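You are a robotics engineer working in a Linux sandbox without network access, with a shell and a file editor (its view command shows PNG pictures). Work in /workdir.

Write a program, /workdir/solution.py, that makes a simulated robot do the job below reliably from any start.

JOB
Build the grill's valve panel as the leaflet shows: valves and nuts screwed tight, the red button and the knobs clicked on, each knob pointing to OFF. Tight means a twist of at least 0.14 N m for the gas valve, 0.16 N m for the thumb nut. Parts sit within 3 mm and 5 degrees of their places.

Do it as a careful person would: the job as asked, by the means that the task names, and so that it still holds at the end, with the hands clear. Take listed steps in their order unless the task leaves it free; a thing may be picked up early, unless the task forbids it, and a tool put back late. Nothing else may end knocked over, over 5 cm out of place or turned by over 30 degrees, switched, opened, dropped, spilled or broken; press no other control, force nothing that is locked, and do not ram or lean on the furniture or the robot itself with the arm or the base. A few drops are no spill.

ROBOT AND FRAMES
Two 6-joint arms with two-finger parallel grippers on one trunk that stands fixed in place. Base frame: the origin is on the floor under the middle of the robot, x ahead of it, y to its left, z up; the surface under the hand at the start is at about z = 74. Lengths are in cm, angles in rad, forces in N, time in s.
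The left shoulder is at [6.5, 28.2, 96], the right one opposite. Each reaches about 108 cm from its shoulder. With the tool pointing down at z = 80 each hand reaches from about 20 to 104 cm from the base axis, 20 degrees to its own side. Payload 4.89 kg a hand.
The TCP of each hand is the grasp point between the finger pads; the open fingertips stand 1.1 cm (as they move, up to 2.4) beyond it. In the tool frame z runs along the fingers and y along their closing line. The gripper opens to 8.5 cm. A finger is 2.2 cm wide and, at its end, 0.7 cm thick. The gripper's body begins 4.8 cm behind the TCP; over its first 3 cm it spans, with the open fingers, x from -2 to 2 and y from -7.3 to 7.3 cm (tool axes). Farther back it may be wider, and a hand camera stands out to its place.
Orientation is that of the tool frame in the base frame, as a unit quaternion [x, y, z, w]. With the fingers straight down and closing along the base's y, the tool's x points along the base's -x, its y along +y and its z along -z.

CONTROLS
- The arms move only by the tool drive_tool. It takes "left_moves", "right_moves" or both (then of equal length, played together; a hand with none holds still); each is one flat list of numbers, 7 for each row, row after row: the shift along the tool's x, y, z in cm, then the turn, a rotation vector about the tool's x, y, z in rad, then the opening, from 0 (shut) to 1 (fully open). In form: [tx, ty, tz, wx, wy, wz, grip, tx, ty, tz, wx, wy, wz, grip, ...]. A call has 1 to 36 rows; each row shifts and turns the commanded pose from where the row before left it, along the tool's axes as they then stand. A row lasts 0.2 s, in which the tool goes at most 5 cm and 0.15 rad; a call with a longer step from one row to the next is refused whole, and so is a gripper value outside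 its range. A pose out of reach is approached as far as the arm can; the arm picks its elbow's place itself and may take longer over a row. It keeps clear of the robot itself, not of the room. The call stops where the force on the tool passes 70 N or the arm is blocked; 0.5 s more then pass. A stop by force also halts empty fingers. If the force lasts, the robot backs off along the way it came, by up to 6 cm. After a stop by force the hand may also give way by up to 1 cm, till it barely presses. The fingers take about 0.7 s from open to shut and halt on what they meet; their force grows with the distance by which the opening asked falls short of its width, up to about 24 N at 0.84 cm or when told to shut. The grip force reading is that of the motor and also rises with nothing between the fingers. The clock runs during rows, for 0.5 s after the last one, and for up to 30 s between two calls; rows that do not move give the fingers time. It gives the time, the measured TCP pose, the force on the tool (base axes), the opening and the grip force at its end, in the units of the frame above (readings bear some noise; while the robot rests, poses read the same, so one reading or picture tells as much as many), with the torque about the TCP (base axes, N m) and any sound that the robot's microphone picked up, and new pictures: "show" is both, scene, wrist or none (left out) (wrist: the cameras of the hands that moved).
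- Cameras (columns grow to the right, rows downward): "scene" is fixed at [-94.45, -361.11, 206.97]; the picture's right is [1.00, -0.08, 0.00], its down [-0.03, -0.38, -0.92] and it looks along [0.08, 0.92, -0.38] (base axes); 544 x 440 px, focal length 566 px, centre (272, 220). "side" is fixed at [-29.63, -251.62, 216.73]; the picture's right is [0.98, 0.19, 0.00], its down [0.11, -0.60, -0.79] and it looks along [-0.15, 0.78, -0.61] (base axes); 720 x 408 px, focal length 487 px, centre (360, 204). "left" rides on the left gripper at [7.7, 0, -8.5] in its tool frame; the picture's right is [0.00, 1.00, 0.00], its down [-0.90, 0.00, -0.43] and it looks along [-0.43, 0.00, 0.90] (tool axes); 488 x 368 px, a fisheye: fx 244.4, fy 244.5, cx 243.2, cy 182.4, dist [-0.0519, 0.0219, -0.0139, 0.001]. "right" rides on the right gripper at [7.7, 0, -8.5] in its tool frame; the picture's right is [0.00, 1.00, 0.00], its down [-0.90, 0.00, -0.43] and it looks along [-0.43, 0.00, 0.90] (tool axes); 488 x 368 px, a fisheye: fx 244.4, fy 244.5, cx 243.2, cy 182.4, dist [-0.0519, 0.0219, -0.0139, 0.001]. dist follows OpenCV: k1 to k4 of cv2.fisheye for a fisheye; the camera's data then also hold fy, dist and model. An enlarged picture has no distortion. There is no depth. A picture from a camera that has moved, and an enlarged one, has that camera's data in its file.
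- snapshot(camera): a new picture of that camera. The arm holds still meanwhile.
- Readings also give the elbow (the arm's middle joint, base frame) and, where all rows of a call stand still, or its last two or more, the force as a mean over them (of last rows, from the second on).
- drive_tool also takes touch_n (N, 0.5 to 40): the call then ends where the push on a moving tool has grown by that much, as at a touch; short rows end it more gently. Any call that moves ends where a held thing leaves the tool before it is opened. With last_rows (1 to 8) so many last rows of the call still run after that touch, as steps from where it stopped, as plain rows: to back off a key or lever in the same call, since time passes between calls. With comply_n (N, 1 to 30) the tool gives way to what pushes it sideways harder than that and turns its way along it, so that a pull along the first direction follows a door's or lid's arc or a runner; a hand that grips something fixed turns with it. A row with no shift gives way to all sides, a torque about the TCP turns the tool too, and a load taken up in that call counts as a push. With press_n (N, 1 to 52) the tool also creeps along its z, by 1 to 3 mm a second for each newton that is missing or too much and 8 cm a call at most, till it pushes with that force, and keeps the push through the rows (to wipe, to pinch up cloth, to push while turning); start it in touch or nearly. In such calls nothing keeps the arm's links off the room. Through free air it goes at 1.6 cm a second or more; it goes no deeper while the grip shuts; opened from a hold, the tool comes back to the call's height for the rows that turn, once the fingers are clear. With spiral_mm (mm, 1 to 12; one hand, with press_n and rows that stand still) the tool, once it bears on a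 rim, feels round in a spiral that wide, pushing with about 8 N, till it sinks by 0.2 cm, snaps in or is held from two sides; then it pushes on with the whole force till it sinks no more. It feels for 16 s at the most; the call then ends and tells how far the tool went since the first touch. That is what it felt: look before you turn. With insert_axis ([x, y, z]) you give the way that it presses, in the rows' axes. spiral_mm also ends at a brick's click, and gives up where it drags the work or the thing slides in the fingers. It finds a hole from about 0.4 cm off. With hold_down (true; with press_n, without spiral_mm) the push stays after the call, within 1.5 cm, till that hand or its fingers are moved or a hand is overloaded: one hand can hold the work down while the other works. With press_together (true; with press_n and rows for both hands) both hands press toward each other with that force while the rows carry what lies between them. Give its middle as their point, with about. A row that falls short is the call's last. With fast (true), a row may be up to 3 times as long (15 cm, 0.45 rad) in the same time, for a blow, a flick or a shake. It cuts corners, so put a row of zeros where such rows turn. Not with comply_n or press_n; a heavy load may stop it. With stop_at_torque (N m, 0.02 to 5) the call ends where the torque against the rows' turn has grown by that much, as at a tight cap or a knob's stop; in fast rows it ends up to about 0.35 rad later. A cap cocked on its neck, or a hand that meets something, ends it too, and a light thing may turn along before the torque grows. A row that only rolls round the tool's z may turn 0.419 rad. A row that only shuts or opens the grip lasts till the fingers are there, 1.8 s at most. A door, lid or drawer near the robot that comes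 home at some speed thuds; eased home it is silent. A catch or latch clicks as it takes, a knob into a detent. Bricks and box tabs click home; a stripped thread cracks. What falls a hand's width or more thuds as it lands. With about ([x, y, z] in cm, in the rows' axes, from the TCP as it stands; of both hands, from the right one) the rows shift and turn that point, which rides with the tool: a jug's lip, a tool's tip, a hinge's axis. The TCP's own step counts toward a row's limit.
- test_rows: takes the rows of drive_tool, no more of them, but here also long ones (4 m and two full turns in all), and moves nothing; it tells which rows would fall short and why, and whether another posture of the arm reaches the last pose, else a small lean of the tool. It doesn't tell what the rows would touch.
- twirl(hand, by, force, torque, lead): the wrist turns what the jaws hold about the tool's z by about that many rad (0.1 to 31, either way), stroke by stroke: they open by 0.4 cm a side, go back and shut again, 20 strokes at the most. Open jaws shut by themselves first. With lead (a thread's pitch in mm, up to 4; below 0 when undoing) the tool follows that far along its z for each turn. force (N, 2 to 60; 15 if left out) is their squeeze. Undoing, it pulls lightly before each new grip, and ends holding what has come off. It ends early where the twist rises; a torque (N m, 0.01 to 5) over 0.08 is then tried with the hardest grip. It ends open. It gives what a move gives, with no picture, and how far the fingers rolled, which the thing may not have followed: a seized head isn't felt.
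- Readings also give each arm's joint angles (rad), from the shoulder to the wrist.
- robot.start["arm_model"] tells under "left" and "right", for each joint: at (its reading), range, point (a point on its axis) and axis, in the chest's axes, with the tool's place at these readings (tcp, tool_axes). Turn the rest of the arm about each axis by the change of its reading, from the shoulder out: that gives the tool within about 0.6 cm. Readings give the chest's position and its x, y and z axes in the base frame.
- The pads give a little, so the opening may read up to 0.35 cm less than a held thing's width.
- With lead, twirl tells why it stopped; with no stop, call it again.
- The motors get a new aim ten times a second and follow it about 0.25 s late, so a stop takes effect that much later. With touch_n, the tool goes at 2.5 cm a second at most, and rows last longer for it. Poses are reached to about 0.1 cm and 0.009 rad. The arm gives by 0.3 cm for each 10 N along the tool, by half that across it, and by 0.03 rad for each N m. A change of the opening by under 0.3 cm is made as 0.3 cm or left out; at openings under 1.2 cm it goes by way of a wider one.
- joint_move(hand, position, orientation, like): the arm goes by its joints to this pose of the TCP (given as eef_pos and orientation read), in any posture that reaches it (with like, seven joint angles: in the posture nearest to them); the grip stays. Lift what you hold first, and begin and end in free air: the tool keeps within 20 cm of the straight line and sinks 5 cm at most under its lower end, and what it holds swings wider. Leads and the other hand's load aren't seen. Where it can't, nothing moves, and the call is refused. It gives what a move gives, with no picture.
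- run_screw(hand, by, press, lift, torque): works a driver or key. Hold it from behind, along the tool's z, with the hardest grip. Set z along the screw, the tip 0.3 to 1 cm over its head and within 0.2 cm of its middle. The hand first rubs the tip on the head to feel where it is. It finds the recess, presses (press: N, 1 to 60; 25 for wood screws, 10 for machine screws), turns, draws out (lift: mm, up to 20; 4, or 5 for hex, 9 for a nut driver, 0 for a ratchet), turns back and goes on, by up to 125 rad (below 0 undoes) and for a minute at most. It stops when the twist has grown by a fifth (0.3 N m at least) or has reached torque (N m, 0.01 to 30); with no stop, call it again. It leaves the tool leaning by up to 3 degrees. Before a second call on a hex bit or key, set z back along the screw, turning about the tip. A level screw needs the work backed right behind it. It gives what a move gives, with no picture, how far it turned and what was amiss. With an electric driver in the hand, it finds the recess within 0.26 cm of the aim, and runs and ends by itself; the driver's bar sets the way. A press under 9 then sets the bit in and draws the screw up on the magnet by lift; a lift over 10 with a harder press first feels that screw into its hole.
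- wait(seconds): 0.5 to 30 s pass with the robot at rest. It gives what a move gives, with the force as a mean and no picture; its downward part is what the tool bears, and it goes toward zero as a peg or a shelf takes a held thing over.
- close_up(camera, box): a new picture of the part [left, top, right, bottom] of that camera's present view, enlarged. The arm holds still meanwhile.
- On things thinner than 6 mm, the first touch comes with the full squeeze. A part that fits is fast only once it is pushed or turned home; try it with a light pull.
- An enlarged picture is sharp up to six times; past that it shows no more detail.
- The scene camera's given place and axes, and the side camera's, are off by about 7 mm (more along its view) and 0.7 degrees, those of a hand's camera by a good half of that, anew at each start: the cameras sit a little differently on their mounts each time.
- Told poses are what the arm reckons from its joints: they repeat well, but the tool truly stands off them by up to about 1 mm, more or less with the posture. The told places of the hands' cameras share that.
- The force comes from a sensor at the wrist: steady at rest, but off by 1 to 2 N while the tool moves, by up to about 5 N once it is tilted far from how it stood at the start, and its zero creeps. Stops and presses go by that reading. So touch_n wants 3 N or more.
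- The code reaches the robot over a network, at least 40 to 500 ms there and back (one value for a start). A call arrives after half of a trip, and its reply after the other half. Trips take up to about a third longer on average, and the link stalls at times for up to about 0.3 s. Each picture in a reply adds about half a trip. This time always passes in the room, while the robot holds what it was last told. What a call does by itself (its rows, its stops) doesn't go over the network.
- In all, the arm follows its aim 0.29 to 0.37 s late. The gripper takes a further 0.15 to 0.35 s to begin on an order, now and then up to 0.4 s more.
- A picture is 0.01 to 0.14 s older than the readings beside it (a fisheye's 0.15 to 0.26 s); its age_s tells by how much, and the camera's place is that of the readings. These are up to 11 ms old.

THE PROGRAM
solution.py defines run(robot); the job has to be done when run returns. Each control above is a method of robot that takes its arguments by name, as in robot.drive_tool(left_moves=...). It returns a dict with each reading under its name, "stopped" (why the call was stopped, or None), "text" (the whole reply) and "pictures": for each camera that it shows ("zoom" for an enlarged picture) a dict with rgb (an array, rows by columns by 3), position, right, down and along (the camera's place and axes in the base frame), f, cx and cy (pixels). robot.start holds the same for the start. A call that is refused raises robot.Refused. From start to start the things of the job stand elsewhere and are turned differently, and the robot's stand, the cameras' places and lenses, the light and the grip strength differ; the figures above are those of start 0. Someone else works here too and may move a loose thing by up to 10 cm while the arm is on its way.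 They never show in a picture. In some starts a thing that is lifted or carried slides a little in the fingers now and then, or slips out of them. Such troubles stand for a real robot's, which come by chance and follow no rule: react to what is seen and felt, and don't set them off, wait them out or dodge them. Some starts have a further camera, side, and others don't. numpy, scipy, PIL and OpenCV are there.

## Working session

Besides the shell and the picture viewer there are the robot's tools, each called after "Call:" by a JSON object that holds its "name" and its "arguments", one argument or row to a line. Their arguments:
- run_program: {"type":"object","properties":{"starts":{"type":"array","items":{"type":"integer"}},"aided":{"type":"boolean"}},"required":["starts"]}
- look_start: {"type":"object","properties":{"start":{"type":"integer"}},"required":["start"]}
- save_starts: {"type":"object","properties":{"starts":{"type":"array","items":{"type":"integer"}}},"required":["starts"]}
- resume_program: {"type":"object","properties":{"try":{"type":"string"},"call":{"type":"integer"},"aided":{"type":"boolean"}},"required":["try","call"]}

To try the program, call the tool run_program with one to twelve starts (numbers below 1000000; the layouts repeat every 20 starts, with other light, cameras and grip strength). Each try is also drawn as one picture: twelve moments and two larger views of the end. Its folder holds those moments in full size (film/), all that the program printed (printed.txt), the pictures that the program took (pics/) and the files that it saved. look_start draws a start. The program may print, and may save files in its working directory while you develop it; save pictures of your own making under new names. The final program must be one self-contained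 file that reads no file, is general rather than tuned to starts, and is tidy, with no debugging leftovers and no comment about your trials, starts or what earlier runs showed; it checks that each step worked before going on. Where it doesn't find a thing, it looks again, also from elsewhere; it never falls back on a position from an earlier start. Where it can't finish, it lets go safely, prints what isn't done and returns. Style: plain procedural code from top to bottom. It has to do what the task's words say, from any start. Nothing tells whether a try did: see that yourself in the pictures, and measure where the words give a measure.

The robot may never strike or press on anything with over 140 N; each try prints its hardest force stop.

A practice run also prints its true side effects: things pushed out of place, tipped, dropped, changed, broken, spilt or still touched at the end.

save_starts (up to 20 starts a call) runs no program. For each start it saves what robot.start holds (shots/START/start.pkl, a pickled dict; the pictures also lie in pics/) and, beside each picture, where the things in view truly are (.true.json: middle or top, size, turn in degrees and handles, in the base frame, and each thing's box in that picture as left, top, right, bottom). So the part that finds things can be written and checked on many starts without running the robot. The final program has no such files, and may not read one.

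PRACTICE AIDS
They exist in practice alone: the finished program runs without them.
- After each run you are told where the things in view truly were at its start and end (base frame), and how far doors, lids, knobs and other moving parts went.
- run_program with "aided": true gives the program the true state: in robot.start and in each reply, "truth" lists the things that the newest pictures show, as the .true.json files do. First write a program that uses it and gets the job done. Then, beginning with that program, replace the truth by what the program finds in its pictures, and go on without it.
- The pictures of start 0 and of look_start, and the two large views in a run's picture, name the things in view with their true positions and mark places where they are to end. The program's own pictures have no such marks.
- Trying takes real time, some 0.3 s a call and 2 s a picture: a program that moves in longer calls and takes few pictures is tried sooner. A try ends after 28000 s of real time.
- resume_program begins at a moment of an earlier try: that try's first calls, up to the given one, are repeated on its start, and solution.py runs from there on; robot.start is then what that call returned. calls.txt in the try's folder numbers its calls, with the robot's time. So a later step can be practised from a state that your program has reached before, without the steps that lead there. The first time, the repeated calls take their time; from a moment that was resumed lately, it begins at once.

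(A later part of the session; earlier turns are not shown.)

```bash
cd /workdir && sed -n 600,1140p solution.py
```

```text
# Moving the arms
# ---------------------------------------------------------------------------

DOWN = np.diag([-1.0, 1.0, -1.0, 1.0])
FULL_WIDTH = 8.5
# The front and the top of the beam that carries the arms, with a margin.
STAND = (17.0, 84.0)


def pointing_down(position, yaw=0.0):
    """The tool's pose with the fingers down; at yaw 0 the camera is on the robot's side."""
    return upright(position, yaw) @ DOWN


def note(arm, reply):
    """Keep the arm's readings from a reply."""
    side = arm["side"]
    arm["tool"] = frame(reply[side + "_eef_pos"], Rotation.from_quat(reply[side + "_orientation"]).as_rotvec())
    arm["joints"] = np.array(reply[side + "_joint angles"])
    arm["width"] = reply[side + "_grip_width"]
    arm["force"] = np.array(reply[side + "_force"])
    arm["torque"] = np.array(reply[side + "_torque"])
    if "snap" in str(reply.get("heard")):
        arm["last_load"]["clicked"] = True
    return reply


def new_arm(robot, side):
    model, chest = robot.start["arm_model"][side], np.array(robot.start["chest position"])
    arm = {"robot": robot, "side": side, "outward": 1 if side == "left" else -1, "model": model, "chest": chest,
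           "base": chest + model["point"][0], "mount": np.zeros(6), "calibrated": False, "opening": FULL_WIDTH,
           "load": None, "last_load": {}, "swing": 0.0, "barred": []}
    note(arm, robot.start)
    arm["aim"] = arm["tool"]
    return arm


def holds(arm, kind):
    return arm["load"] is not None and arm["load"]["kind"] == kind


def linkage(arm, joints):
    """The tool's pose, and a point and the axis of each joint, at these joint angles."""
    model, carried, points, axes = arm["model"], frame(arm["chest"]), [], []
    for point, axis, turn in zip(np.array(model["point"]), np.array(model["axis"]), joints - model["at"]):
        points.append(carry(carried, point))
        axes.append(carried[:3, :3] @ axis)
        step = np.eye(4)
        step[:3, :3] = cv2.Rodrigues(axis * turn)[0]
        step[:3, 3] = point - step[:3, :3] @ point
        carried = carried @ step
    tool = frame(model["tcp"])
    tool[:3, :3] = np.transpose(model["tool_axes"])
    return carried @ tool, np.array(points), np.array(axes)


def joints_for(arm, goal):
    """Joint angles for a tool pose, in the posture that the arm began in; None if it is too far."""
    joints = np.array(arm["model"]["at"])
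    tool, points, axes = linkage(arm, joints)
    bearings = [np.arctan2(*(pose[1::-1, 3] - points[0, 1::-1])) for pose in (tool, goal)]
    joints[0] += axes[0, 2] * (bearings[1] - bearings[0])
    joints[6] += turn_of(inverse(linkage(arm, joints)[0]) @ goal)[2] * np.sign(axes[6] @ tool[:3, 2])
    for _ in range(25):
        tool, points, axes = linkage(arm, joints)
        miss = np.concatenate([(goal - tool)[:3, 3] / 40, turn_of(goal @ inverse(tool))])
        if norm(miss) < 1e-4:
            joints[6] = wrap(joints[6])
            return joints
        rates = np.vstack([np.cross(axes, tool[:3, 3] - points).T / 40, axes.T])
        step = np.linalg.solve(rates.T @ rates + 1e-4 * np.eye(7), rates.T @ miss)
        joints += step * min(1, 0.5 / np.abs(step).max())
    return None


def allows(arm, tool):
    """Whether the joints allow this pose, clear of the table, the upper arm, the stand and the other arm's base."""
    joints = joints_for(arm, tool)
    if joints is None:
        return False
    low, high = np.transpose(arm["model"]["range"])
    spare = np.array([0.1, 0.1, -1, 0.12, 0.1, 0.1, 0.15])
    _, points, axes = linkage(arm, joints)
    shoulder, upper_arm, wrist = points[1], np.cross(axes[3], np.cross(points[3] - points[1], axes[3])), points[4:]
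    balls = hand_balls(FULL_WIDTH)
    middles, radii = carry(tool, balls[:, :3]), balls[:, 3:]
    return (np.all((joints > low + spare) & (joints < high - spare))
            and wrist[0, 2] > TABLE + 14
            and np.all(norm(middles[:, None] - np.linspace(shoulder, shoulder + upper_arm, 12)) - radii > 8.6)
            and np.all(np.any((middles - radii)[:, ::2] > STAND, 1))
            and norm(wrist[:, :2] - arm["base"][:2] * (1, -1)).min() > 21)


def reaches(arm, tool):
    """Whether the joints allow this pose, and none like it has failed before."""
    ways = [offset(tool, pose) for pose in arm["barred"]]
    return not any(norm(way[:2]) < 4 and norm(way[3:]) < 0.3 for way in ways) and allows(arm, tool)


def rows_for(arm, poses):
    steps = [inverse(before) @ pose for before, pose in zip([arm["aim"], *poses], poses)]
    rows = [[*step[:3, 3], *turn_of(step), arm["opening"] / FULL_WIDTH] for step in steps]
    return {arm["side"] + "_moves": np.ravel(rows).tolist()}


def offset(pose, goal):
    """The shift and the turn, along the base axes, from the pose to the goal."""
    return np.concatenate([(goal - pose)[:3, 3], turn_of(goal @ inverse(pose))])


def drive(arm, poses, **options):
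    """Play a list of tool poses as rows, at the arm's present opening; gives the last reply."""
    for first in range(0, len(poses), 36):
        batch = poses[first:first + 36]
        reply = note(arm, arm["robot"].drive_tool(**rows_for(arm, batch), **options))
        lag = offset(batch[-1], arm["tool"])
        if reply["stopped"] or "press_n" in options or norm(lag[:3]) > 0.2 or norm(lag[3:]) > 0.012:
            arm["aim"] = arm["tool"]
        else:
            arm["aim"] = nudged(batch[-1], 0.25 * lag)
        if arm["load"] and (arm["width"] < 1 or "left the tool" in (reply["stopped"] or "")):
            lost, arm["load"] = arm["load"], None
            raise Trouble(f"the {lost['kind']} slipped out of the fingers")
        if "out of reach" in reply["text"] and not reply["stopped"] and norm(lag[:3]) > 0.3:
            arm["barred"].append(batch[-1])
        if reply["stopped"] or norm(lag[:3]) > 1 or norm(lag[3:]) > 0.1:
            break
    return reply


def line(arm, start, goal, pace):
    """Poses along a straight line, pace cm apart at most; the wrist turns the way that its joints allow."""
    way = offset(start, goal)
    ends = [joints_for(arm, pose) if norm(way[:2]) > 5 or norm(way[3:]) > 0.3 else None for pose in (start, goal)]
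    by_joints = ends[0] is not None and ends[1] is not None
    sweep = norm(way[3:]) + (np.sum(np.abs(ends[1] - ends[0])[[0, 5, 6]]) if by_joints else 0)
    fine = []
    for share in np.linspace(0, 1, 4 + int(norm(way[:3]) / pace * 4 + sweep / 0.03))[1:-1]:
        pose = nudged(start, share * way)
        if by_joints:
            pose[:3, :3] = linkage(arm, ends[0] + share * (ends[1] - ends[0]))[0][:3, :3]
        fine.append(pose)
    poses = [start]
    for pose, following in zip(fine, [*fine[1:], goal]):
        step = offset(poses[-1], following)
        if norm(step[:3]) > pace or norm(step[3:]) > 0.14:
            poses.append(pose)
    return [*poses[1:], goal]


def route(arm, goals, pace):
    poses = [arm["aim"]]
    for goal in goals:
        poses += line(arm, poses[-1], goal, pace)
    return poses[1:]


def move(arm, *goals, pace=4.0, rest=1):
    """Go through the goals in straight lines and rest some rows at the last."""
    reply = drive(arm, route(arm, goals, pace) + [goals[-1]] * rest)
    if not reply["stopped"] and 0.3 < norm(offset(arm["tool"], goals[-1])[:3]) < 1.5:
        reply = drive(arm, route(arm, goals[-1:], pace) + [goals[-1]] * rest)
    miss = offset(arm["tool"], goals[-1])
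    if reply["stopped"] or norm(miss[:3]) > 0.6 or norm(miss[3:]) > 0.06:
        raise Trouble(f"the {arm['side']} hand stopped short: {reply['stopped'] or 'out of reach'}")


def feel(arm, goal, force, pace):
    """Go toward the goal till the tool meets something; gives how far above the goal it ended."""
    drive(arm, route(arm, [goal], pace), touch_n=force)
    return (arm["tool"] - goal)[2, 3]


def press(arm, force, **options):
    """Push down with this force; the arm gives by 0.03 cm for each newton."""
    drive(arm, [arm["aim"]] * 6, press_n=force, **options)
    arm["aim"] = shifted(arm["tool"], (0, 0, -0.03 * arm["force"][2]))


def set_fingers(arm, width):
    arm["opening"] = min(width, FULL_WIDTH)
    drive(arm, [arm["aim"]] * 3)


def settle(arm, goal):
    """Go to the goal and trim the tool's place till it reads within a few tenths of a millimetre."""
    move(arm, goal, pace=1.5)
    for _ in range(3):
        miss = offset(arm["tool"], goal)
        if norm(miss[:2]) < 0.06 and norm(miss[3:]) < (0.005 if holds(arm, "plate") else 0.012):
            return
        drive(arm, [nudged(arm["aim"], 0.7 * miss)])


def snapshot(arm):
    picture = arm["robot"].snapshot(camera=arm["side"])["pictures"][arm["side"]]
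    arm["lens"] = as_view(picture, arm["tool"], arm["width"], arm["mount"])
    if arm["load"]:
        arm["lens"]["fingers"] += placed(arm["load"]["shape"], arm["tool"] @ arm["hold"])
    arm["camera"] = inverse(arm["tool"]) @ arm["lens"]["told"]
    return arm["lens"]


def close_up(arm, points, margin=0.8):
    """An enlarged picture that holds the points, with a margin in cm."""
    lens, camera = arm["lens"], arm["tool"] @ arm["camera"] @ frame(arm["mount"][:3], arm["mount"][3:])
    pixels = project(lens, points, camera)
    middle = (pixels.min(0) + pixels.max(0)) / 2
    half = max(40, np.ptp(pixels, axis=0).max() / 2 + margin * lens["f"] / norm(points - camera[:3, 3]).min())
    size = np.array(lens["rgb"].shape[1::-1])
    middle = np.clip(middle, 20, size - 20)
    box = np.concatenate([np.maximum(middle - half, 0), np.minimum(middle + half, size)])
    picture = arm["robot"].close_up(camera=arm["side"], box=[int(x) for x in box])["pictures"]["zoom"]
    return as_view(picture, arm["tool"], arm["width"], arm["mount"])


# ---------------------------------------------------------------------------
# Room for the hand
# ---------------------------------------------------------------------------

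HIGH = TABLE + 32
AMPLE = 1.5
BEAM = filled([block(STAND[0] - 6, STAND[0] - 2, -50, 50, TABLE, STAND[1] - 2)])


def obstacles(bench, without=None):
    clouds = [carry(thing["pose"], filled(thing["shape"])) for thing in bench["things"] if thing is not without]
    return cKDTree(np.vstack([*clouds, bench["clutter"], BEAM]))


def clearance(room, pose, balls):
    return np.min(room.query(carry(pose, balls[:, :3]), distance_upper_bound=10)[0] - balls[:, 3])


def drawn_back(tool, rise):
    """The tool pose, drawn back along the fingers till it is that much higher."""
    return shifted(tool, rise * tool[:3, 2] / tool[2, 2])


def roomiest(arm, room, tools, openings):
    """Of the tool poses within reach, the one that leaves the opened hand most room, and that room."""
    gaps = np.array([min(AMPLE, *(clearance(room, drawn_back(tool, rise), balls) for rise in (0, 2, 4, 6)))
                     for tool, balls in zip(tools, map(hand_balls, openings))])
    for k in np.argsort([0.1 * norm(turn_of(tool @ DOWN)) for tool in tools] - gaps):
        if reaches(arm, tools[k]) and reaches(arm, drawn_back(tools[k], 8)):
            return tools[k], gaps[k]
    return None, -np.inf


def at_height(pose, height):
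    return shifted(pose, (0, 0, height - pose[2, 3]))


def raised(pose, height):
    return at_height(pose, max(height, pose[2, 3]))


def way_up(arm):
    """Tool poses that lift the hand clear of all on the table; at the edge of its reach it goes in or out as well."""
    poses, stretch = [arm["aim"]], (arm["aim"][:3, 3] - arm["base"]) * (1, 1, 0)
    easier = unit(stretch) * np.sign(60 - norm(stretch))
    for height in np.arange(HIGH, arm["aim"][2, 3] + 0.5, -3.9)[::-1]:
        shifts = (0, 2, 4) if poses[-1][2, 3] > arm["aim"][2, 3] + 3 else (0,)
        steps = [shifted(at_height(poses[-1], height), shift * easier) for shift in shifts]
        poses.append(next((pose for pose in steps if allows(arm, pose)), steps[-1]))
    return poses[1:] or poses


def park(arm, swing=0.0):
    """Rest the hand at its own side, with the arm swung back by that much."""
    rest = pointing_down((47, 17 * arm["outward"], HIGH - arm["base"][2]))
    turns = np.linspace(arm["swing"], swing, 2 + int(abs(swing - arm["swing"]) / 0.3))
    spots = [upright(arm["base"], turn * arm["outward"]) @ rest for turn in turns]
    if norm(offset(arm["tool"], spots[-1])) > 1:
        move(arm, *way_up(arm), *spots)
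        arm["swing"] = swing


def call_on(bench, arm, goal):
    """Clear the way for this arm: the other one parks, and swings back if the goal is near its shoulder."""
    other = next(other for other in bench["arms"] if other is not arm)
    park(other, 1.75 if norm(goal[:2, 3] - other["base"][:2]) < 52 else other["swing"])
    if arm["swing"]:
        park(arm)


def touching_height(pose, balls):
    """The tool's height at which the hand meets the table."""
    return TABLE - np.min(balls[:, :3] @ pose[2, :3] - balls[:, 3])


def clear_height(room, pose, balls, gap):
    """The height from which upward the hand is clear of everything, and that gap over the table."""
    floor = touching_height(pose, balls) + gap
    for height in np.arange(floor, HIGH, 1.5)[::-1]:
        if clearance(room, at_height(pose, height), balls) < 2:
            return height + 1.5
    return floor


def cleared(bench, tool):
    """The tool pose, raised as far as the hand needs to be clear of everything."""
    return raised(tool, clear_height(obstacles(bench), tool, hand_balls(FULL_WIDTH), 0))


def travel(bench, arm, goal):
    """Go to the goal over whatever is in the way; a load is carried low, so that it cannot fall far."""
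    call_on(bench, arm, goal)
    room, balls = obstacles(bench, arm["load"]), hand_balls(max(arm["width"], arm["opening"]))
    poses = [arm["aim"], *line(arm, arm["aim"], goal, 4)]
    heights = np.array([pose[2, 3] for pose in poses])
    if arm["load"]:
        balls = np.vstack([balls, np.pad(carry(arm["hold"], filled(arm["load"]["shape"])[::7]), ((0, 0), (0, 1)))])
        heights[1:-1] = TABLE
    heights = np.maximum(heights, [clear_height(room, pose, balls, 3 if arm["load"] else 6.5) for pose in poses])
    apart = np.abs(np.arange(len(poses)) - np.arange(len(poses))[:, None])
    heights = np.max(heights - 2.5 * np.maximum(apart - 1, 0), 1)
    move(arm, *[at_height(pose, height) for pose, height in zip(poses, heights)], goal, rest=2)


# ---------------------------------------------------------------------------
# Looking at the table and at single things
# ---------------------------------------------------------------------------

GOOD_MATCH = 0.55
LEVEL = (0.5, 0.5, 0.1, 0, 0, 0.1)
ANY_WAY = (0.3, 0.3, 0.2, 0.05, 0.05, 0.1)
LYING = (0.5, 0.5, 0.2, 0, 0, 0.25)
LOOSELY = (0.5, 0.5, 0.2, 0.2, 0.2, 0.2)
# No step, and one step each way along three axes.
STAR = np.vstack([np.zeros(3), np.eye(3), -np.eye(3)])


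def first(bench, kind):
    return next((thing for thing in bench["things"] if thing["kind"] == kind), None)


def manifold_solids(bench):
    return placed(bench["assembly"], first(bench, "manifold")["pose"])


def is_tipped(thing):
    return tilt_of(thing["pose"]) > 0.2 and thing["kind"] != "plate"


def is_overturned(thing):
    return tilt_of(thing["pose"]) > 2.4


def take_stock(bench):
    """Note what lies where in the pictures of the last survey."""
    assembly, todo = bench["assembly"], bench["todo"]
    if bench["on_pin"]:
        (kind, x), todo = todo[0], todo[1:]
        assembly = assembly + placed(SHAPES[kind], frame((x, 0, SEATS[kind][1])))
    things = find_things(bench["views"], assembly, [kind for kind, _ in todo])
    loads = [arm["load"] for arm in bench["arms"] if arm["load"]]
    bench["things"] = loads + things
    if not first(bench, "manifold"):
        bench["on_pin"] = None
        raise Trouble("the manifold is not to be seen")
    first(bench, "manifold")["shape"] = bench["assembly"]
    if bench["area"] is None:
        lying = [thing for thing in things if thing["kind"] != "leaflet"]
        bench["area"] = np.vstack([corners_of(thing["shape"], thing["pose"]) for thing in lying])
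    bench["clutter"] = clutter_of(bench["views"], things, bench["area"])


def survey(bench):
    """Photograph the table from above with both hands, from other places each time."""
    count = bench["surveys"]
    ahead, aside = min(count, 1) * np.array([4 * np.cos(2.4 * count), 5 * np.sin(2.4 * count)])
    bench["views"], bench["surveys"] = [], count + 1
    for arm in bench["arms"]:
        for x, y, yaw in ((63, 36, 1.3), (63, 10, 1.3), (41, 10, 0), (41, 36, 0)):
            spot = pointing_down((x + ahead, (y + aside) * arm["outward"], HIGH), -(count % 2) * yaw * arm["outward"])
            call_on(bench, arm, spot)
            move(arm, *way_up(arm), spot, rest=2)
            bench["views"].append(snapshot(arm))
    take_stock(bench)


def shown_share(views, shape, pose, cover):
    """The share of the shape's edges that the cover leaves in sight."""
    counts = [sum(len(visible_edges(view, shape, pose, solids)[0]) for view in views) for solids in (cover, ())]
    return counts[0] / max(counts[1], 1)


def resting_fit(views, kind, place, cover):
    """How a part rests near this place, and its match; the usual ways are tried first, then turns of the best."""
    shape, found = SHAPES[kind], []

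    def attempt(poses, freedom, slack):
        pose, match = best_fit(views, shape, poses, freedom, slack, cover)
        match *= min(1, shown_share(views, shape, pose, cover) / 0.3)
        afloat = abs(corners_of(shape, pose)[:, 2].min() - place[2, 3])
        found.append((match - 0.2 * min(afloat, 0.6) - (0.08 if freedom is LOOSELY else 0), pose, match))
        return max(found, key=lambda entry: entry[0])[1:]

    for slack in (0.7, 0.25):
        for tilt in TILTS[kind]:
            pose, match = attempt(resting_poses(kind, place, tilt), LOOSELY if 0 < tilt < 1.2 else LYING, slack)
        place = upright((*middle_of(shape, pose)[:2], place[2, 3]))
    middle, turns = frame(middle_of(shape, np.eye(4))), 0.3 * STAR
    for _ in range(2):
        pose, match = attempt([pose @ middle @ frame(turn=turn) @ inverse(middle) for turn in turns], LOOSELY, 0.25)
    return pose, match


def examine(bench, kind, place):
    """The part at this place, however it rests, from pictures of three sides; None if it is not there."""
    tools = [cleared(bench, pointing_down(place[:3, 3] + (0, 0, 9), yaw)) for yaw in (-1.3, 0, 1.3)]
    shape, views = SHAPES[kind], []
    arm = max(bench["arms"], key=lambda arm: (sum(reaches(arm, tool) for tool in tools), arm["outward"] * place[1, 3]))
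    for tool in tools:
        if reaches(arm, tool):
            travel(bench, arm, tool)
            views.append(close_up(arm, corners_of(shape, place), 2.5))
    if not views:
        return None
    pose, match = resting_fit(views, kind, place, manifold_solids(bench))
    return {"kind": kind, "shape": shape, "pose": pose} if match > GOOD_MATCH - 0.05 else None


def find_strays(bench, kind):
    """After a mishap, look closely for the loose parts of this kind, wherever and however they have come to rest."""
    manifold, steps = first(bench, "manifold"), [step for step in STEPS if step[0] == kind]
    seats = [manifold["pose"] @ frame((x, 0, 0)) for step, x in steps if (step, x) not in bench["todo"]]
    known = [{"shape": SHAPES[kind], "pose": seat} for seat in seats]
    for place in stray_places(bench["views"], bench["things"], kind, known, bench["area"]):
        if len(known) < len(steps) and all(norm((place - thing["pose"])[:2, 3]) > 1.5 for thing in known):
            thing = examine(bench, kind, place)
            if thing and all(norm((thing["pose"] - other["pose"])[:2, 3]) > 1 for other in known):
                known.append(thing)
    return known[len(seats):]


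def find_plate(views):
    """After a mishap, find the plate, however high it lies and however it leans; gives a list of it."""
    places = [place for lift in (0, 4, 9) for place, _ in likely_places(views, "plate", True, lift, False)[:1]]
    fits = sorted((plate_by_colour(views, place) for place in places), key=lambda found: -found[1])
    return [{"kind": "plate", "shape": PLATE, "pose": pose} for pose, _ in fits[:1] if tilt_of(pose) < 0.7]


def half_views(arm, pose, top):
    """Enlarged pictures of the two halves of the plate or the manifold."""
    return [close_up(arm, carry(pose, [(x, y, top) for x in (0, end) for y in (-2.9, 2.9)])) for end in (-15, 15)]


def scattered(poses, count):
    """Poses on a grid round each of these, that many steps to each side."""
    steps = 1.3 * np.arange(-count, count + 1)
    return [pose @ frame((x, y, 0)) for pose in poses for x in steps for y in steps]


def rough_mount(pairs, guess):
    """The plate's pose and the camera's shift on the hand that best explain where each pair of views shows it."""
    freedom = (1, 1, 0.6, 0.01, 0.01, 0.1)
    guess = best_fit(pairs[1], PLATE, scattered(resting_poses("plate", guess), 2), freedom, 0.7)[0]
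    seen = [best_fit(pair, PLATE, scattered([guess], 1), freedom, 0.7)[0] for pair in pairs]
    system = np.vstack([np.hstack([np.eye(3, 2), -camera_of(pair[0])[:3, :3]]) for pair in pairs])
    solution = np.linalg.lstsq(system, np.concatenate([pose[:3, 3] - (0, 0, TABLE) for pose in seen]), rcond=None)[0]
    return upright((*solution[:2], TABLE), yaw_of(guess)), solution[2:]


def calibrate(bench, arm):
    """Find how the camera sits on the hand, from views of the plate with the hand turned and tilted."""
    plate, pairs = first(bench, "plate"), []
    if plate is None:
        raise Trouble("the plate is not to be seen")
    side = np.copysign(1.5, plate["pose"][1, 3])
    for yaw, lean in ((-side, 0), (0, 0), (side, 0), (side, -0.5)):
        travel(bench, arm, upright(plate["pose"][:3, 3], yaw) @ frame(turn=(0, lean, 0)) @ pointing_down((0, 0, 14)))
        pairs.append(half_views(arm, plate["pose"], 1.7))
    pose, arm["mount"][:3] = rough_mount(pairs, plate["pose"])
    pose = fit(sum(pairs, []), PLATE, pose, (1, 1, 0.15, 0, 0, 0.1), 0.5,
               mount_freedom=(0.4, 0.4, 0.4, 0.01, 0.01, 0.01))[0]
    for pair in pairs:
        own_pose, match = fit(pair, PLATE, pose, LEVEL, 0.15)
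        if match < GOOD_MATCH or norm(offset(pose, own_pose)) > 0.25:
            arm["mount"][:] = 0
            raise Trouble("the pictures of the plate disagree")
    plate["pose"], arm["calibrated"] = pose, True


def pointer_found(view, pose):
    """The knob's pose, turned so that its pointer lies on the bright mark."""
    yaws = np.arange(0, 2 * np.pi, 0.04)
    marks = [carry(pose @ upright((0, 0, 0), yaw), [(0, y, 2.38) for y in (0.5, 0.7, 0.9, 1.1)]) for yaw in yaws]
    brightness = sample(view["tone"], project(view, np.array(marks))).sum((1, 2))
    smooth = sum(np.roll(brightness, k) for k in range(-4, 5))
    return pose @ upright((0, 0, 0), yaws[smooth.argmax()])


def measure(arm, thing, freedom=LEVEL, cover=()):
    """Correct a thing's pose from enlarged pictures."""
    kind, shape, pose = thing["kind"], thing["shape"], thing["pose"]
    if kind == "plate":
        views, guesses = half_views(arm, pose, 1.7), scattered(resting_poses(kind, pose), 2)
    else:
        views = [close_up(arm, corners_of(shape, pose), 1.5)]
        level = pose if is_tipped(thing) else upright(pose[:3, 3], yaw_of(pose))
        guesses = [pose, *(nudged(level, (x, y, 0, 0, 0, turn)) for x, y, turn in STAR * (0.5, 0.5, 0.12))]
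    pose, match = best_fit(views, shape, guesses, freedom, 0.5, cover)
    if kind == "knob" and not is_tipped(thing):
        thing["shape"] = KNOB + POINTER
        pose, match = fit(views, thing["shape"], pointer_found(views[0], pose), freedom, 0.08, cover)
    if match < GOOD_MATCH or corners_of(shape, pose)[:, 2].min() < TABLE - 0.7:
        raise Trouble(f"the {kind} is not where it should be")
    thing["pose"] = pose


def measure_manifold(bench, arm, pivot, cover=()):
    """Correct the pose of the manifold, which may have turned about a place along it; gives whether it was found."""
    manifold, about = first(bench, "manifold"), frame((pivot, 0, 0))
    poses = [manifold["pose"] @ about @ upright((0, 0, 0), turn) @ inverse(about) for turn in np.arange(-3, 2) * 0.045]
    pose, match = best_fit(half_views(arm, manifold["pose"], 6.5), manifold["shape"], poses, LEVEL, 0.35, cover)
    if match > GOOD_MATCH + 0.05:
        manifold["pose"] = pose
    return match > GOOD_MATCH + 0.05


# ---------------------------------------------------------------------------
# Taking things up and setting them down
# ---------------------------------------------------------------------------

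# An upright part: the width between the fingers, and the height of their tips on the part.
GRIPS = {"washer": (2.28, -0.2), "valve": (2.57, 0.7), "plate": (5.8, 0.3),
         "nut": (2.38, 0.3), "knob": (2.98, 0.7), "button": (1.89, 0.25)}
# A tipped part: the width between the fingers, where along its axis they aim, and how far below that they end.
TIPPED_GRIPS = {"washer": (2.28, 0.19, 1.0), "valve": (2.97, 1.55, 1.0), "nut": (2.38, 1.4, 1.0),
                "knob": (2.98, 1.85, 1.0), "button": (1.89, 1.3, 1.0)}
OVERTURNED_GRIPS = {"nut": (2.38, 0, 1.3), "knob": (3.6, 0.28, 1.1), "button": (1.89, 0.9, 0.65)}
LEEWAY = 0.7
# Ways to get hold of a part in a corner: the hand's lean, how much higher the fingers end, how far they stand aside.
PLAIN = [(0, 0, 0)]
ASIDE = [*PLAIN, (0, 0, -0.6), (0, 0, 0.6)]
MAKESHIFT = [*ASIDE, *((lean, 0, 0) for lean in (-0.57, -0.3, 0.3, 0.57)), *((0, 0.45, x) for _, _, x in ASIDE)]


def grip_sizes(thing):
```

```bash
cd /workdir && sed -n 1140,1611p solution.py
```

```text
def grip_sizes(thing):
    sizes = OVERTURNED_GRIPS if is_overturned(thing) else TIPPED_GRIPS if is_tipped(thing) else GRIPS
    return sizes.get(thing["kind"], GRIPS[thing["kind"]])


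def length_of(thing):
    return corners_of(thing["shape"], np.eye(4))[:, 2].max()


def lowest(thing):
    return corners_of(thing["shape"], thing["pose"])[:, 2].min()


def grip_width(thing, tool):
    """The part's width between the fingers, which close across it or on its two ends."""
    return length_of(thing) if abs(tool[:3, 1] @ thing["pose"][:3, 2]) > 0.9 else grip_sizes(thing)[0]


def aimed_at(point, floor, yaws, ways, width):
    """Tool poses that aim at the point and have the lowest corners of the fingertips at the floor."""
    tools = []
    for lean, rise, aside in ways:
        depth = (point[2] - floor - rise - 1.1 * abs(np.sin(lean))) / np.cos(lean)
        tool = frame((aside, 0, 0), (0, lean, 0)) @ pointing_down((0, 0, finger_tip(width) - depth))
        tools += [upright(point, yaw) @ tool for yaw in yaws]
    return tools


def upright_grips(thing, makeshift=False):
    """Tool poses, in the part's frame, that hold it upright; makeshift ones only serve to get it out of a corner."""
    kind, (width, tips) = thing["kind"], GRIPS[thing["kind"]]
    if abs(lowest(thing) - TABLE - PEG_HEIGHT) > 0.3:
        tips = max(tips, -0.08)
    if kind == "plate":
        tips += min(0.7, 1.4 * abs(thing["pose"][2, 1]))
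    yaws = {"plate": [0, np.pi], "valve": np.pi / 6 + np.arange(6) * np.pi / 3}.get(kind, np.arange(24) * np.pi / 12)
    ways = PLAIN if not makeshift else ASIDE if kind == "washer" else MAKESHIFT
    return aimed_at((0, 0, tips + 1.2), tips, yaws, ways, width)


def tipped_grips(thing, makeshift=False):
    """Tool poses, in the part's frame, with which a tipped part can be turned toward upright, or makeshift ones."""
    pose, (width, along, depth) = thing["pose"], grip_sizes(thing)
    point, yaw = carry(pose, (0, 0, along)), np.arctan2(*-pose[1::-1, 2])
    turns = np.arange(12) * np.pi / 6 if is_overturned(thing) else np.array([0, np.pi] if makeshift else [0])
    floor = max(lowest(thing) + 0.12, point[2] - depth)
    # The hand begins with its camera low, and ends with it high when it has turned the part.
    ways = MAKESHIFT if makeshift else [(-min(0.57, tilt_of(pose) / 2), 0, 0)]
    tools = aimed_at(point, floor, yaw + turns, ways, width)
    if makeshift and abs(pose[2, 2]) < 0.2 and thing["kind"] != "washer":
        length = length_of(thing)
        tools += aimed_at(carry(pose, (0, 0, length / 2)), floor, yaw + turns + np.pi / 2, MAKESHIFT, length)
    return [inverse(pose) @ tool for tool in tools]


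def plan_hold(bench, thing, grips, places=None, arms=None):
    """The arm and the tool pose with the most room to take the thing, and that room; it has to reach a place too."""
    room, plans = obstacles(bench, thing), []
    spots = [thing["pose"], *(places or [])[:1]]
    for arm in arms or bench["arms"]:
        tools = [thing["pose"] @ grip for grip in grips
                 if places is None or any(reaches(arm, place @ grip) for place in places)]
        tool, gap = roomiest(arm, room, tools, [grip_width(thing, tool) + LEEWAY for tool in tools])
        stretch = max(norm(spot[:2, 3] - arm["base"][:2]) for spot in spots)
        plans.append((gap - 0.01 * stretch, arm, tool, gap))
    return max(plans, key=lambda plan: plan[0])[1:]


def grasp(bench, thing, grips, places=None):
    """Look closely at the thing and grip it; gives the arm that holds it."""
    kind = thing["kind"]
    arm, tool, _ = plan_hold(bench, thing, grips, places)
    if tool is None:
        raise Trouble(f"the {kind} is out of reach")
    grip, arm["opening"] = inverse(thing["pose"]) @ tool, min(grip_width(thing, tool) + 3, FULL_WIDTH)
    travel(bench, arm, cleared(bench, drawn_back(tool, 10 if kind == "plate" else 6.5)))
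    measure(arm, thing, LOOSELY if kind == "plate" and bench["failures"] else LEVEL, manifold_solids(bench))
    arm, tool, gap = plan_hold(bench, thing, grips, places, [arm])
    if tool is None:
        tool = thing["pose"] @ grip
    width = grip_width(thing, tool)
    arm["opening"] = width + LEEWAY + np.clip(gap, 0, LEEWAY)
    settle(arm, drawn_back(tool, (arm["aim"] - tool)[2, 3]))
    if feel(arm, tool, 6, 0.5) > 0.25:
        arm["barred"].append(tool)
        raise Trouble(f"the fingers met something on their way to the {kind}")
    set_fingers(arm, 0)
    if abs(arm["width"] - width) > 0.45:
        raise Trouble(f"the fingers did not get the {kind}")
    arm["load"], arm["last_load"], arm["hold"] = thing, thing, inverse(arm["tool"]) @ thing["pose"]
    thing["resting"] = grounded(thing["shape"], thing["pose"]) if is_tipped(thing) else np.eye(4)
    return arm


def take(bench, thing, grips, places=None):
    """Grip the thing and lift it; gives the arm that holds it."""
    arm = grasp(bench, thing, grips, places)
    move(arm, drawn_back(arm["aim"], 3), pace=1.5)
    return arm


def let_go(arm, rise=4.0):
    """Open the fingers and draw them up, and note where the load was left."""
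    thing, arm["load"] = arm["load"], None
    thing["pose"] = arm["tool"] @ arm["hold"]
    set_fingers(arm, arm["width"] + 1.1)
    move(arm, shifted(arm["aim"], (0, 0, rise)), pace=2, rest=2)


def measure_hold(arm, view):
    """Correct how the load sits in the hand; gives whether the view shows it."""
    thing, before = arm["load"], arm["tool"] @ arm["hold"]
    pose, match = fit([view], thing["shape"], before, ANY_WAY, 0.25)
    if match < GOOD_MATCH + 0.1:
        slides = [arm["tool"] @ frame((x, 0, z)) @ arm["hold"] @ frame(turn=inverse(arm["hold"])[:3, 1] * tip)
                  for x in (-0.5, 0, 0.5) for z in (0, 0.6) for tip in (-0.2, 0, 0.2)]
        pose, match = best_fit([view], thing["shape"], slides, ANY_WAY, 0.25)
    if match < GOOD_MATCH:
        return False
    if tilt_of(inverse(before) @ pose) < {"plate": 0, "washer": 0.1}.get(thing["kind"], 0.05):
        before[:3, 3] = pose[:3, 3]
        pose = fit([view], thing["shape"], before, LEVEL, 0.1)[0]
    arm["hold"] = inverse(arm["tool"]) @ pose
    return True


def load_view(arm):
    """An enlarged picture of what the hand holds."""
    if holds(arm, "plate"):
        return close_up(arm, carry(arm["tool"], [(x, y, 0.5) for x in (-7, 9) for y in (-3, 3)]))
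    return close_up(arm, corners_of(arm["load"]["shape"], arm["tool"] @ arm["hold"]))


def setting_pose(arm, place):
    """The tool pose that has the load at the place, or just over it where the fingers would meet the table first."""
    tool = place @ inverse(arm["hold"])
    return raised(tool, touching_height(tool, hand_balls(arm["width"])))


def poses_about(tool):
    """Poses that the hand may need on its way to this one, or if things turn out a little off."""
    changes = (0, 0, -0.5, 0, 0, 0.15), (-1.5, 0, -0.5, 0, 0, -0.15), (0, 0, 10, 0, 0, 0)
    return [*(nudged(tool, change) for change in changes), drawn_back(tool, 3)]


def free_place(bench, arm, resting, next_grip):
    """A pose for the load on the bare table, near the hand, with room for the present grip and the next; or None."""
    thing, balls = arm["load"], hand_balls(arm["width"] + 1.7)
    room, body = obstacles(bench, thing), np.pad(filled(thing["shape"])[::5], ((0, 0), (0, 1)))
    spots = GRID[::8, ::8][distance_from([bench["area"]])[::8, ::8] == 0]
    for spot in sorted(spots, key=lambda spot: norm(spot - arm["tool"][:3, 3])):
        places = [upright(spot, yaw) @ resting for yaw in np.arange(12) * np.pi / 6]
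        for place in sorted(places, key=lambda place: norm(offset(arm["tool"] @ arm["hold"], place)[3:])):
            tools = [setting_pose(arm, place), place @ next_grip]
            if (corners_of(thing["shape"], place)[:, 0].min() > bench["area"][:, 0].min() - 1
                    and clearance(room, place, body) > (1 if holds(arm, "plate") else 3.5)
                    and all(clearance(room, tool, balls) > AMPLE for tool in tools)
                    and all(reaches(arm, pose) for tool in tools for pose in poses_about(tool))):
                return place
    return None


def set_down(bench, arm, resting, next_grip):
    """Put the load on a free place of the table, resting in the given way; if there is none, put it back."""
    thing, free = arm["load"], free_place(bench, arm, resting, next_grip)
    place = thing["pose"] if free is None else free
    travel(bench, arm, shifted(setting_pose(arm, place), (0, 0, 2)))
    seen = measure_hold(arm, load_view(arm))
    tool = setting_pose(arm, place)
    move(arm, shifted(tool, (0, 0, 0.8 if seen else 2)), pace=1.5)
    feel(arm, shifted(tool, (0, 0, -0.5)), 3, 0.2)
    let_go(arm, 6)
    thing["pose"][2, 3] = place[2, 3]
    if free is None:
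        raise Trouble(f"there is no room to set the {thing['kind']} down")


def make_room(bench, thing, wanted, grips, least, places=None):
    """If the wanted grips leave the hand less room than that, carry the thing into the open with any of the grips."""
    if plan_hold(bench, thing, wanted, places)[2] < min(least, plan_hold(bench, thing, grips)[2] - 0.2):
        arm = take(bench, thing, grips)
        set_down(bench, arm, thing["resting"], wanted[0])


def turn_up(bench, thing):
    """Lay an overturned part on its side, or set a tipped one on its underside."""
    make_room(bench, thing, tipped_grips(thing), tipped_grips(thing, True), 0.8)
    arm = take(bench, thing, tipped_grips(thing))
    if is_overturned(thing):
        turn = arm["tool"][:3, 1] * (np.pi - TILTS[thing["kind"]][-2])
        lying = grounded(thing["shape"], frame(turn=turn) @ thing["pose"])
        set_down(bench, arm, lying, tipped_grips({**thing, "pose": lying})[0])
    else:
        set_down(bench, arm, np.eye(4), upright_grips(thing)[0])


# ---------------------------------------------------------------------------
# Mounting the parts
# ---------------------------------------------------------------------------

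# The leaflet's steps: each part and its place along the manifold.
STEPS = [*(("washer", x) for x in STUDS), *(("valve", x) for x in STUDS), ("plate", 0),
         *(("nut", x) for x in POSTS), *(("knob", x) for x in STUDS), ("button", IGNITER)]
# How far above home a part may come to rest when it has found its pin.
ENTERED = {"washer": 0.55, "valve": 1.0, "plate": 0.35, "nut": 0.9, "knob": 0.6, "button": 0.6}
# The pitch of the thread (mm) and the twist that it is tightened to (N m).
THREADS = {"valve": (1.5, 0.2), "nut": (1.0, 0.22)}
# How often a step is tried.
ATTEMPTS = 12


def seats_for(bench, kind, x):
    """The poses that the part may have once it is home."""
    yaws = [0] if kind in ("plate", "knob") else np.arange(12) * np.pi / 6
    return [first(bench, "manifold")["pose"] @ upright((x, 0, SEATS[kind][1]), yaw) for yaw in yaws]


def fetch(bench, kind, x):
    """Take a part of this kind from above; gives the arm that holds it."""
    things = [thing for thing in bench["things"] if thing["kind"] == kind]
    if not things:
        raise Trouble(f"no {kind} is to be seen")
    thing, seats = things[bench["failures"] // 2 % len(things)], seats_for(bench, kind, x)
    for needed in (is_overturned, is_tipped):
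        if needed(thing):
            turn_up(bench, thing)
    make_room(bench, thing, upright_grips(thing), upright_grips(thing, True), 0.25, seats)
    return take(bench, thing, upright_grips(thing), seats)


def pin_length(kind):
    """How far above home the part is when it meets the pins."""
    return 1.8 if kind == "plate" else corners_of(SEATS[kind][0], np.eye(4))[:, 2].max() - SEATS[kind][1]


def sight_pin(bench, arm, x):
    """From just beside its place, picture the load and its pin; gives the seat, or None if the pin is not there."""
    thing, manifold = arm["load"], first(bench, "manifold")
    kind, tip = thing["kind"], SEATS[thing["kind"]][0]
    tools = [seat @ inverse(arm["hold"]) for seat in seats_for(bench, kind, x)]
    tool = roomiest(arm, obstacles(bench, thing), tools, [arm["width"] + 1.1] * len(tools))[0]
    if tool is None:
        raise Trouble(f"the {kind}'s place is out of reach")
    travel(bench, arm, tool @ frame((-1.2, 0, -pin_length(kind) - 2)))
    both = [corners_of(thing["shape"], arm["tool"] @ arm["hold"]), corners_of(tip, manifold["pose"] @ frame((x, 0, 0)))]
    view = close_up(arm, np.vstack(both), 2)
    check_hold(arm, view)
    cover = placed(thing["shape"], arm["tool"] @ arm["hold"])
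    pose, match = fit([view], manifold["shape"], manifold["pose"], (0.5, 0.5, 0.1, 0, 0, 0.005), 0.35, cover)
    guesses = [pose @ frame((x + along, across, 0)) for along in (0, -0.15, 0.15) for across in (0, -0.15, 0.15)]
    base, tip_match = best_fit([view], tip, guesses, (0.1, 0.1, 0, 0, 0, 0), 0.08, cover)
    if tip_match < GOOD_MATCH or match < GOOD_MATCH - 0.2:
        return None
    manifold["pose"] = pose
    return upright(carry(base, (0, 0, SEATS[kind][1])), yaw_of(pose if kind == "knob" else arm["tool"] @ arm["hold"]))


def sight_manifold(bench, arm):
    """From beside the manifold, picture it and the plate; gives the seat, or None if the manifold is not there."""
    seat = seats_for(bench, "plate", 0)[0]
    toward_robot = -np.sign(seat[0, 1]) * seat[:3, 1]
    travel(bench, arm, shifted(seat @ inverse(arm["hold"]), 9 * toward_robot + (0, 0, 5)))
    check_hold(arm, load_view(arm))
    if not measure_manifold(bench, arm, 0, placed(PLATE, arm["tool"] @ arm["hold"])):
        return None
    seat = seats_for(bench, "plate", 0)[0]
    move(arm, shifted(seat @ inverse(arm["hold"]), (0, 0, 5)))
    return seat


def check_hold(arm, view):
    kind = arm["load"]["kind"]
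    if not measure_hold(arm, view):
        raise Trouble(f"the {kind} is not to be seen between the fingers")
    if tilt_of(DOWN @ arm["hold"]) > 0.1 or (kind in THREADS and abs(arm["hold"][0, 3]) > 0.2):
        raise Trouble(f"the {kind} has shifted in the fingers")


def bring_to_pin(bench, kind, x):
    """Fetch a part and hold it just over its pin; gives the arm, and the tool pose that has the part home."""
    arm = fetch(bench, kind, x)
    for _ in range(2):
        seat = sight_manifold(bench, arm) if kind == "plate" else sight_pin(bench, arm, x)
        if seat is not None:
            home = seat @ inverse(arm["hold"])
            settle(arm, shifted(home, (0, 0, pin_length(kind) + 0.4)))
            return arm, home
        survey(bench)
    raise Trouble("the manifold is not where it should be")


def grasp_on_pin(bench, kind, x):
    """Grip the part that was left on its pin; gives the arm, and the tool pose that has the part home."""
    thing, bench["on_pin"] = bench["on_pin"], None
    seat, (_, width, height) = seats_for(bench, kind, x)[0], PATCHES[kind]
    colour = top_view(bench["views"], kind, SEATS[kind][1] + height)
    if colour[norm((GRID - seat[:3, 3])[..., :2]) < width / 2].mean() < 0.15:
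        raise Trouble(f"the {kind} is not on its pin")
    thing["pose"] = upright(seat[:3, 3], yaw_of(seat if kind == "plate" else thing["pose"]))
    arm = grasp(bench, thing, upright_grips(thing))
    home = upright((*thing["pose"][:2, 3], seat[2, 3]), yaw_of(thing["pose"]))
    return arm, home @ inverse(arm["hold"])


def lower_onto_pin(bench, arm, home):
    """Lower the load by feel and press lightly; if it stays on top of the pin, feel round for the hole."""
    bench["on_pin"], kind = arm["load"], arm["load"]["kind"]
    feel(arm, shifted(home, (0, 0, -0.4)), 3.5, 0.12)
    press(arm, 7)
    if (arm["tool"] - home)[2, 3] > ENTERED[kind]:
        press(arm, 7, spiral_mm=3)
    if (arm["tool"] - home)[2, 3] > ENTERED[kind]:
        bench["on_pin"] = None
        raise Trouble(f"the {kind} did not go onto its pin")


def screw_tight(arm):
    lead, torque = THREADS[arm["load"]["kind"]]
    press(arm, 8)
    for _ in range(5):
        reply = note(arm, arm["robot"].twirl(hand=arm["side"], by=31, force=15, torque=torque, lead=lead))
        arm["aim"], arm["opening"] = arm["tool"], arm["width"]
        if reply["stopped"]:
            break
    if "torque asked" not in (reply["stopped"] or ""):
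        raise Trouble(f"the {arm['load']['kind']} did not tighten")


def turn_to_off(bench, pose):
    return wrap(yaw_of(first(bench, "manifold")["pose"]) - yaw_of(pose))


def point_to_off(bench, arm):
    """See where the knob points, now that it is on its stem, and turn it to OFF."""
    for _ in range(3):
        check_hold(arm, load_view(arm))
        pose = arm["tool"] @ arm["hold"]
        if abs(turn_to_off(bench, pose)) < 0.025:
            return
        move(arm, nudged(pose, (0, 0, 0, 0, 0, turn_to_off(bench, pose))) @ inverse(arm["hold"]), rest=2)
    raise Trouble("the knob does not point to OFF")


def click_on(arm, thing):
    """Push harder and harder, till the part is heard to click."""
    for force in (12, 26, 34, 42):
        if not thing.get("clicked"):
            press(arm, force)
    move(arm, arm["tool"])
    if not thing.get("clicked"):
        raise Trouble(f"the {thing['kind']} did not click")


def push_from_above(bench, arm, knob):
    """Click the knob on with the shut fingertips; between the fingers it could slide and turn under the push."""
    measure(arm, knob, ANY_WAY)
    if abs(turn_to_off(bench, knob["pose"])) > 0.045:
        raise Trouble("the knob does not point to OFF")
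    above, width = arm["aim"], arm["opening"]
    top = pointing_down(knob["pose"][:3, 3] + (0, 0, length_of(knob) + finger_tip(0)), yaw_of(above @ DOWN))
    set_fingers(arm, 0)
    settle(arm, shifted(top, (0, 0, 0.5)))
    feel(arm, shifted(top, (0, 0, -0.4)), 3.5, 0.12)
    click_on(arm, knob)
    move(arm, above, pace=2)
    set_fingers(arm, width)


def check_home(bench, arm, thing, x):
    """See that the part sits in its place, and count it as one with the manifold."""
    kind, manifold = thing["kind"], first(bench, "manifold")
    measure(arm, thing, ANY_WAY)
    measure_manifold(bench, arm, x, placed(thing["shape"], thing["pose"]))
    miss = inverse(seats_for(bench, kind, x)[0]) @ thing["pose"]
    turned = abs(yaw_of(miss)) if kind in ("plate", "knob") else 0
    if norm(miss[:2, 3]) > 0.4 or abs(miss[2, 3]) > 0.3 or max(tilt_of(miss), turned) > np.radians(5):
        raise Trouble(f"the {kind} does not sit in its place")
    seat = upright((x, 0, SEATS[kind][1]), yaw_of(miss))
    bench["assembly"] = manifold["shape"] = manifold["shape"] + placed(thing["shape"], seat)
    bench["things"], bench["on_pin"] = [other for other in bench["things"] if other is not thing], None


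def mount(bench, kind, x):
    """Do one step of the leaflet, or finish it if its part was left on the pin."""
    arm, home = grasp_on_pin(bench, kind, x) if bench["on_pin"] else bring_to_pin(bench, kind, x)
    thing = arm["load"]
    lower_onto_pin(bench, arm, home)
    if kind in THREADS:
        screw_tight(arm)
    elif kind == "button":
        click_on(arm, thing)
    elif kind == "knob" and not thing.get("clicked"):
        point_to_off(bench, arm)
        press(arm, 10)
    let_go(arm, 6 if kind == "plate" else 4)
    if kind == "knob" and not thing.get("clicked"):
        push_from_above(bench, arm, thing)
    check_home(bench, arm, thing, x)


def free_hand(bench, arm):
    """Put down what the hand still holds, right where it is if that has failed before, and lift the hand."""
    arm["aim"], thing = arm["tool"], arm["load"]
    if thing and thing is bench["on_pin"]:
        let_go(arm)
    elif thing and thing.get("unwieldy"):
        feel(arm, at_height(arm["aim"], TABLE), 3, 0.3)
        let_go(arm)
    elif thing:
        thing["unwieldy"] = True
        move(arm, shifted(arm["aim"], (0, 0, 3)), pace=1.5)
        measure_hold(arm, load_view(arm))
        resting = np.eye(4) if tilt_of(DOWN @ arm["hold"]) < 1.2 else thing["resting"]
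        set_down(bench, arm, resting, inverse(arm["hold"]))
    elif arm["opening"] == 0:
        set_fingers(arm, arm["width"] + 1.1)
    move(arm, *way_up(arm))
    arm["opening"] = FULL_WIDTH


def retire(bench, arm):
    """Empty the hand and park it."""
    for _ in range(3):
        try:
            free_hand(bench, arm)
            park(arm, arm["swing"])
            return
        except (Trouble, arm["robot"].Refused) as trouble:
            print(f"Could not clear the {arm['side']} hand: {trouble}.")


def next_step(bench):
    """Do the next step of the leaflet; at the start and after a failure, look over the table first."""
    kind, x = bench["todo"][0]
    if bench["failures"]:
        for arm in bench["arms"]:
            free_hand(bench, arm)
    if bench["failures"] or not bench["surveys"]:
        survey(bench)
    uncalibrated = [arm for arm in bench["arms"][::-1] if not arm["calibrated"]]
    for arm in uncalibrated:
        calibrate(bench, arm)
    if uncalibrated:
        take_stock(bench)
    if bench["failures"] and not bench["on_pin"]:
        found = find_plate(bench["views"]) if kind == "plate" else find_strays(bench, kind)
        bench["things"] = [thing for thing in bench["things"] if thing["kind"] != kind] + found
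        bench["clutter"] = clutter_of(bench["views"], bench["things"], bench["area"])
    mount(bench, kind, x)
    bench["todo"], bench["failures"] = bench["todo"][1:], 0


def new_bench(robot):
    """All that is known of the arms, the table and the work."""
    return {"arms": [new_arm(robot, side) for side in ("left", "right")], "todo": list(STEPS), "assembly": MANIFOLD,
            "things": [], "clutter": np.zeros((0, 3)), "area": None, "surveys": 0, "on_pin": None, "failures": 0}


def run(robot):
    bench = new_bench(robot)
    while bench["todo"] and bench["failures"] < ATTEMPTS:
        try:
            next_step(bench)
        except (Trouble, robot.Refused) as trouble:
            print(f"Trying again: {trouble}.")
            bench["failures"] += 1
    for arm in bench["arms"]:
        retire(bench, arm)
    if bench["todo"]:
        print("Not done:", ", ".join(kind for kind, _ in bench["todo"]))
    else:
        print("The panel is built.")
```

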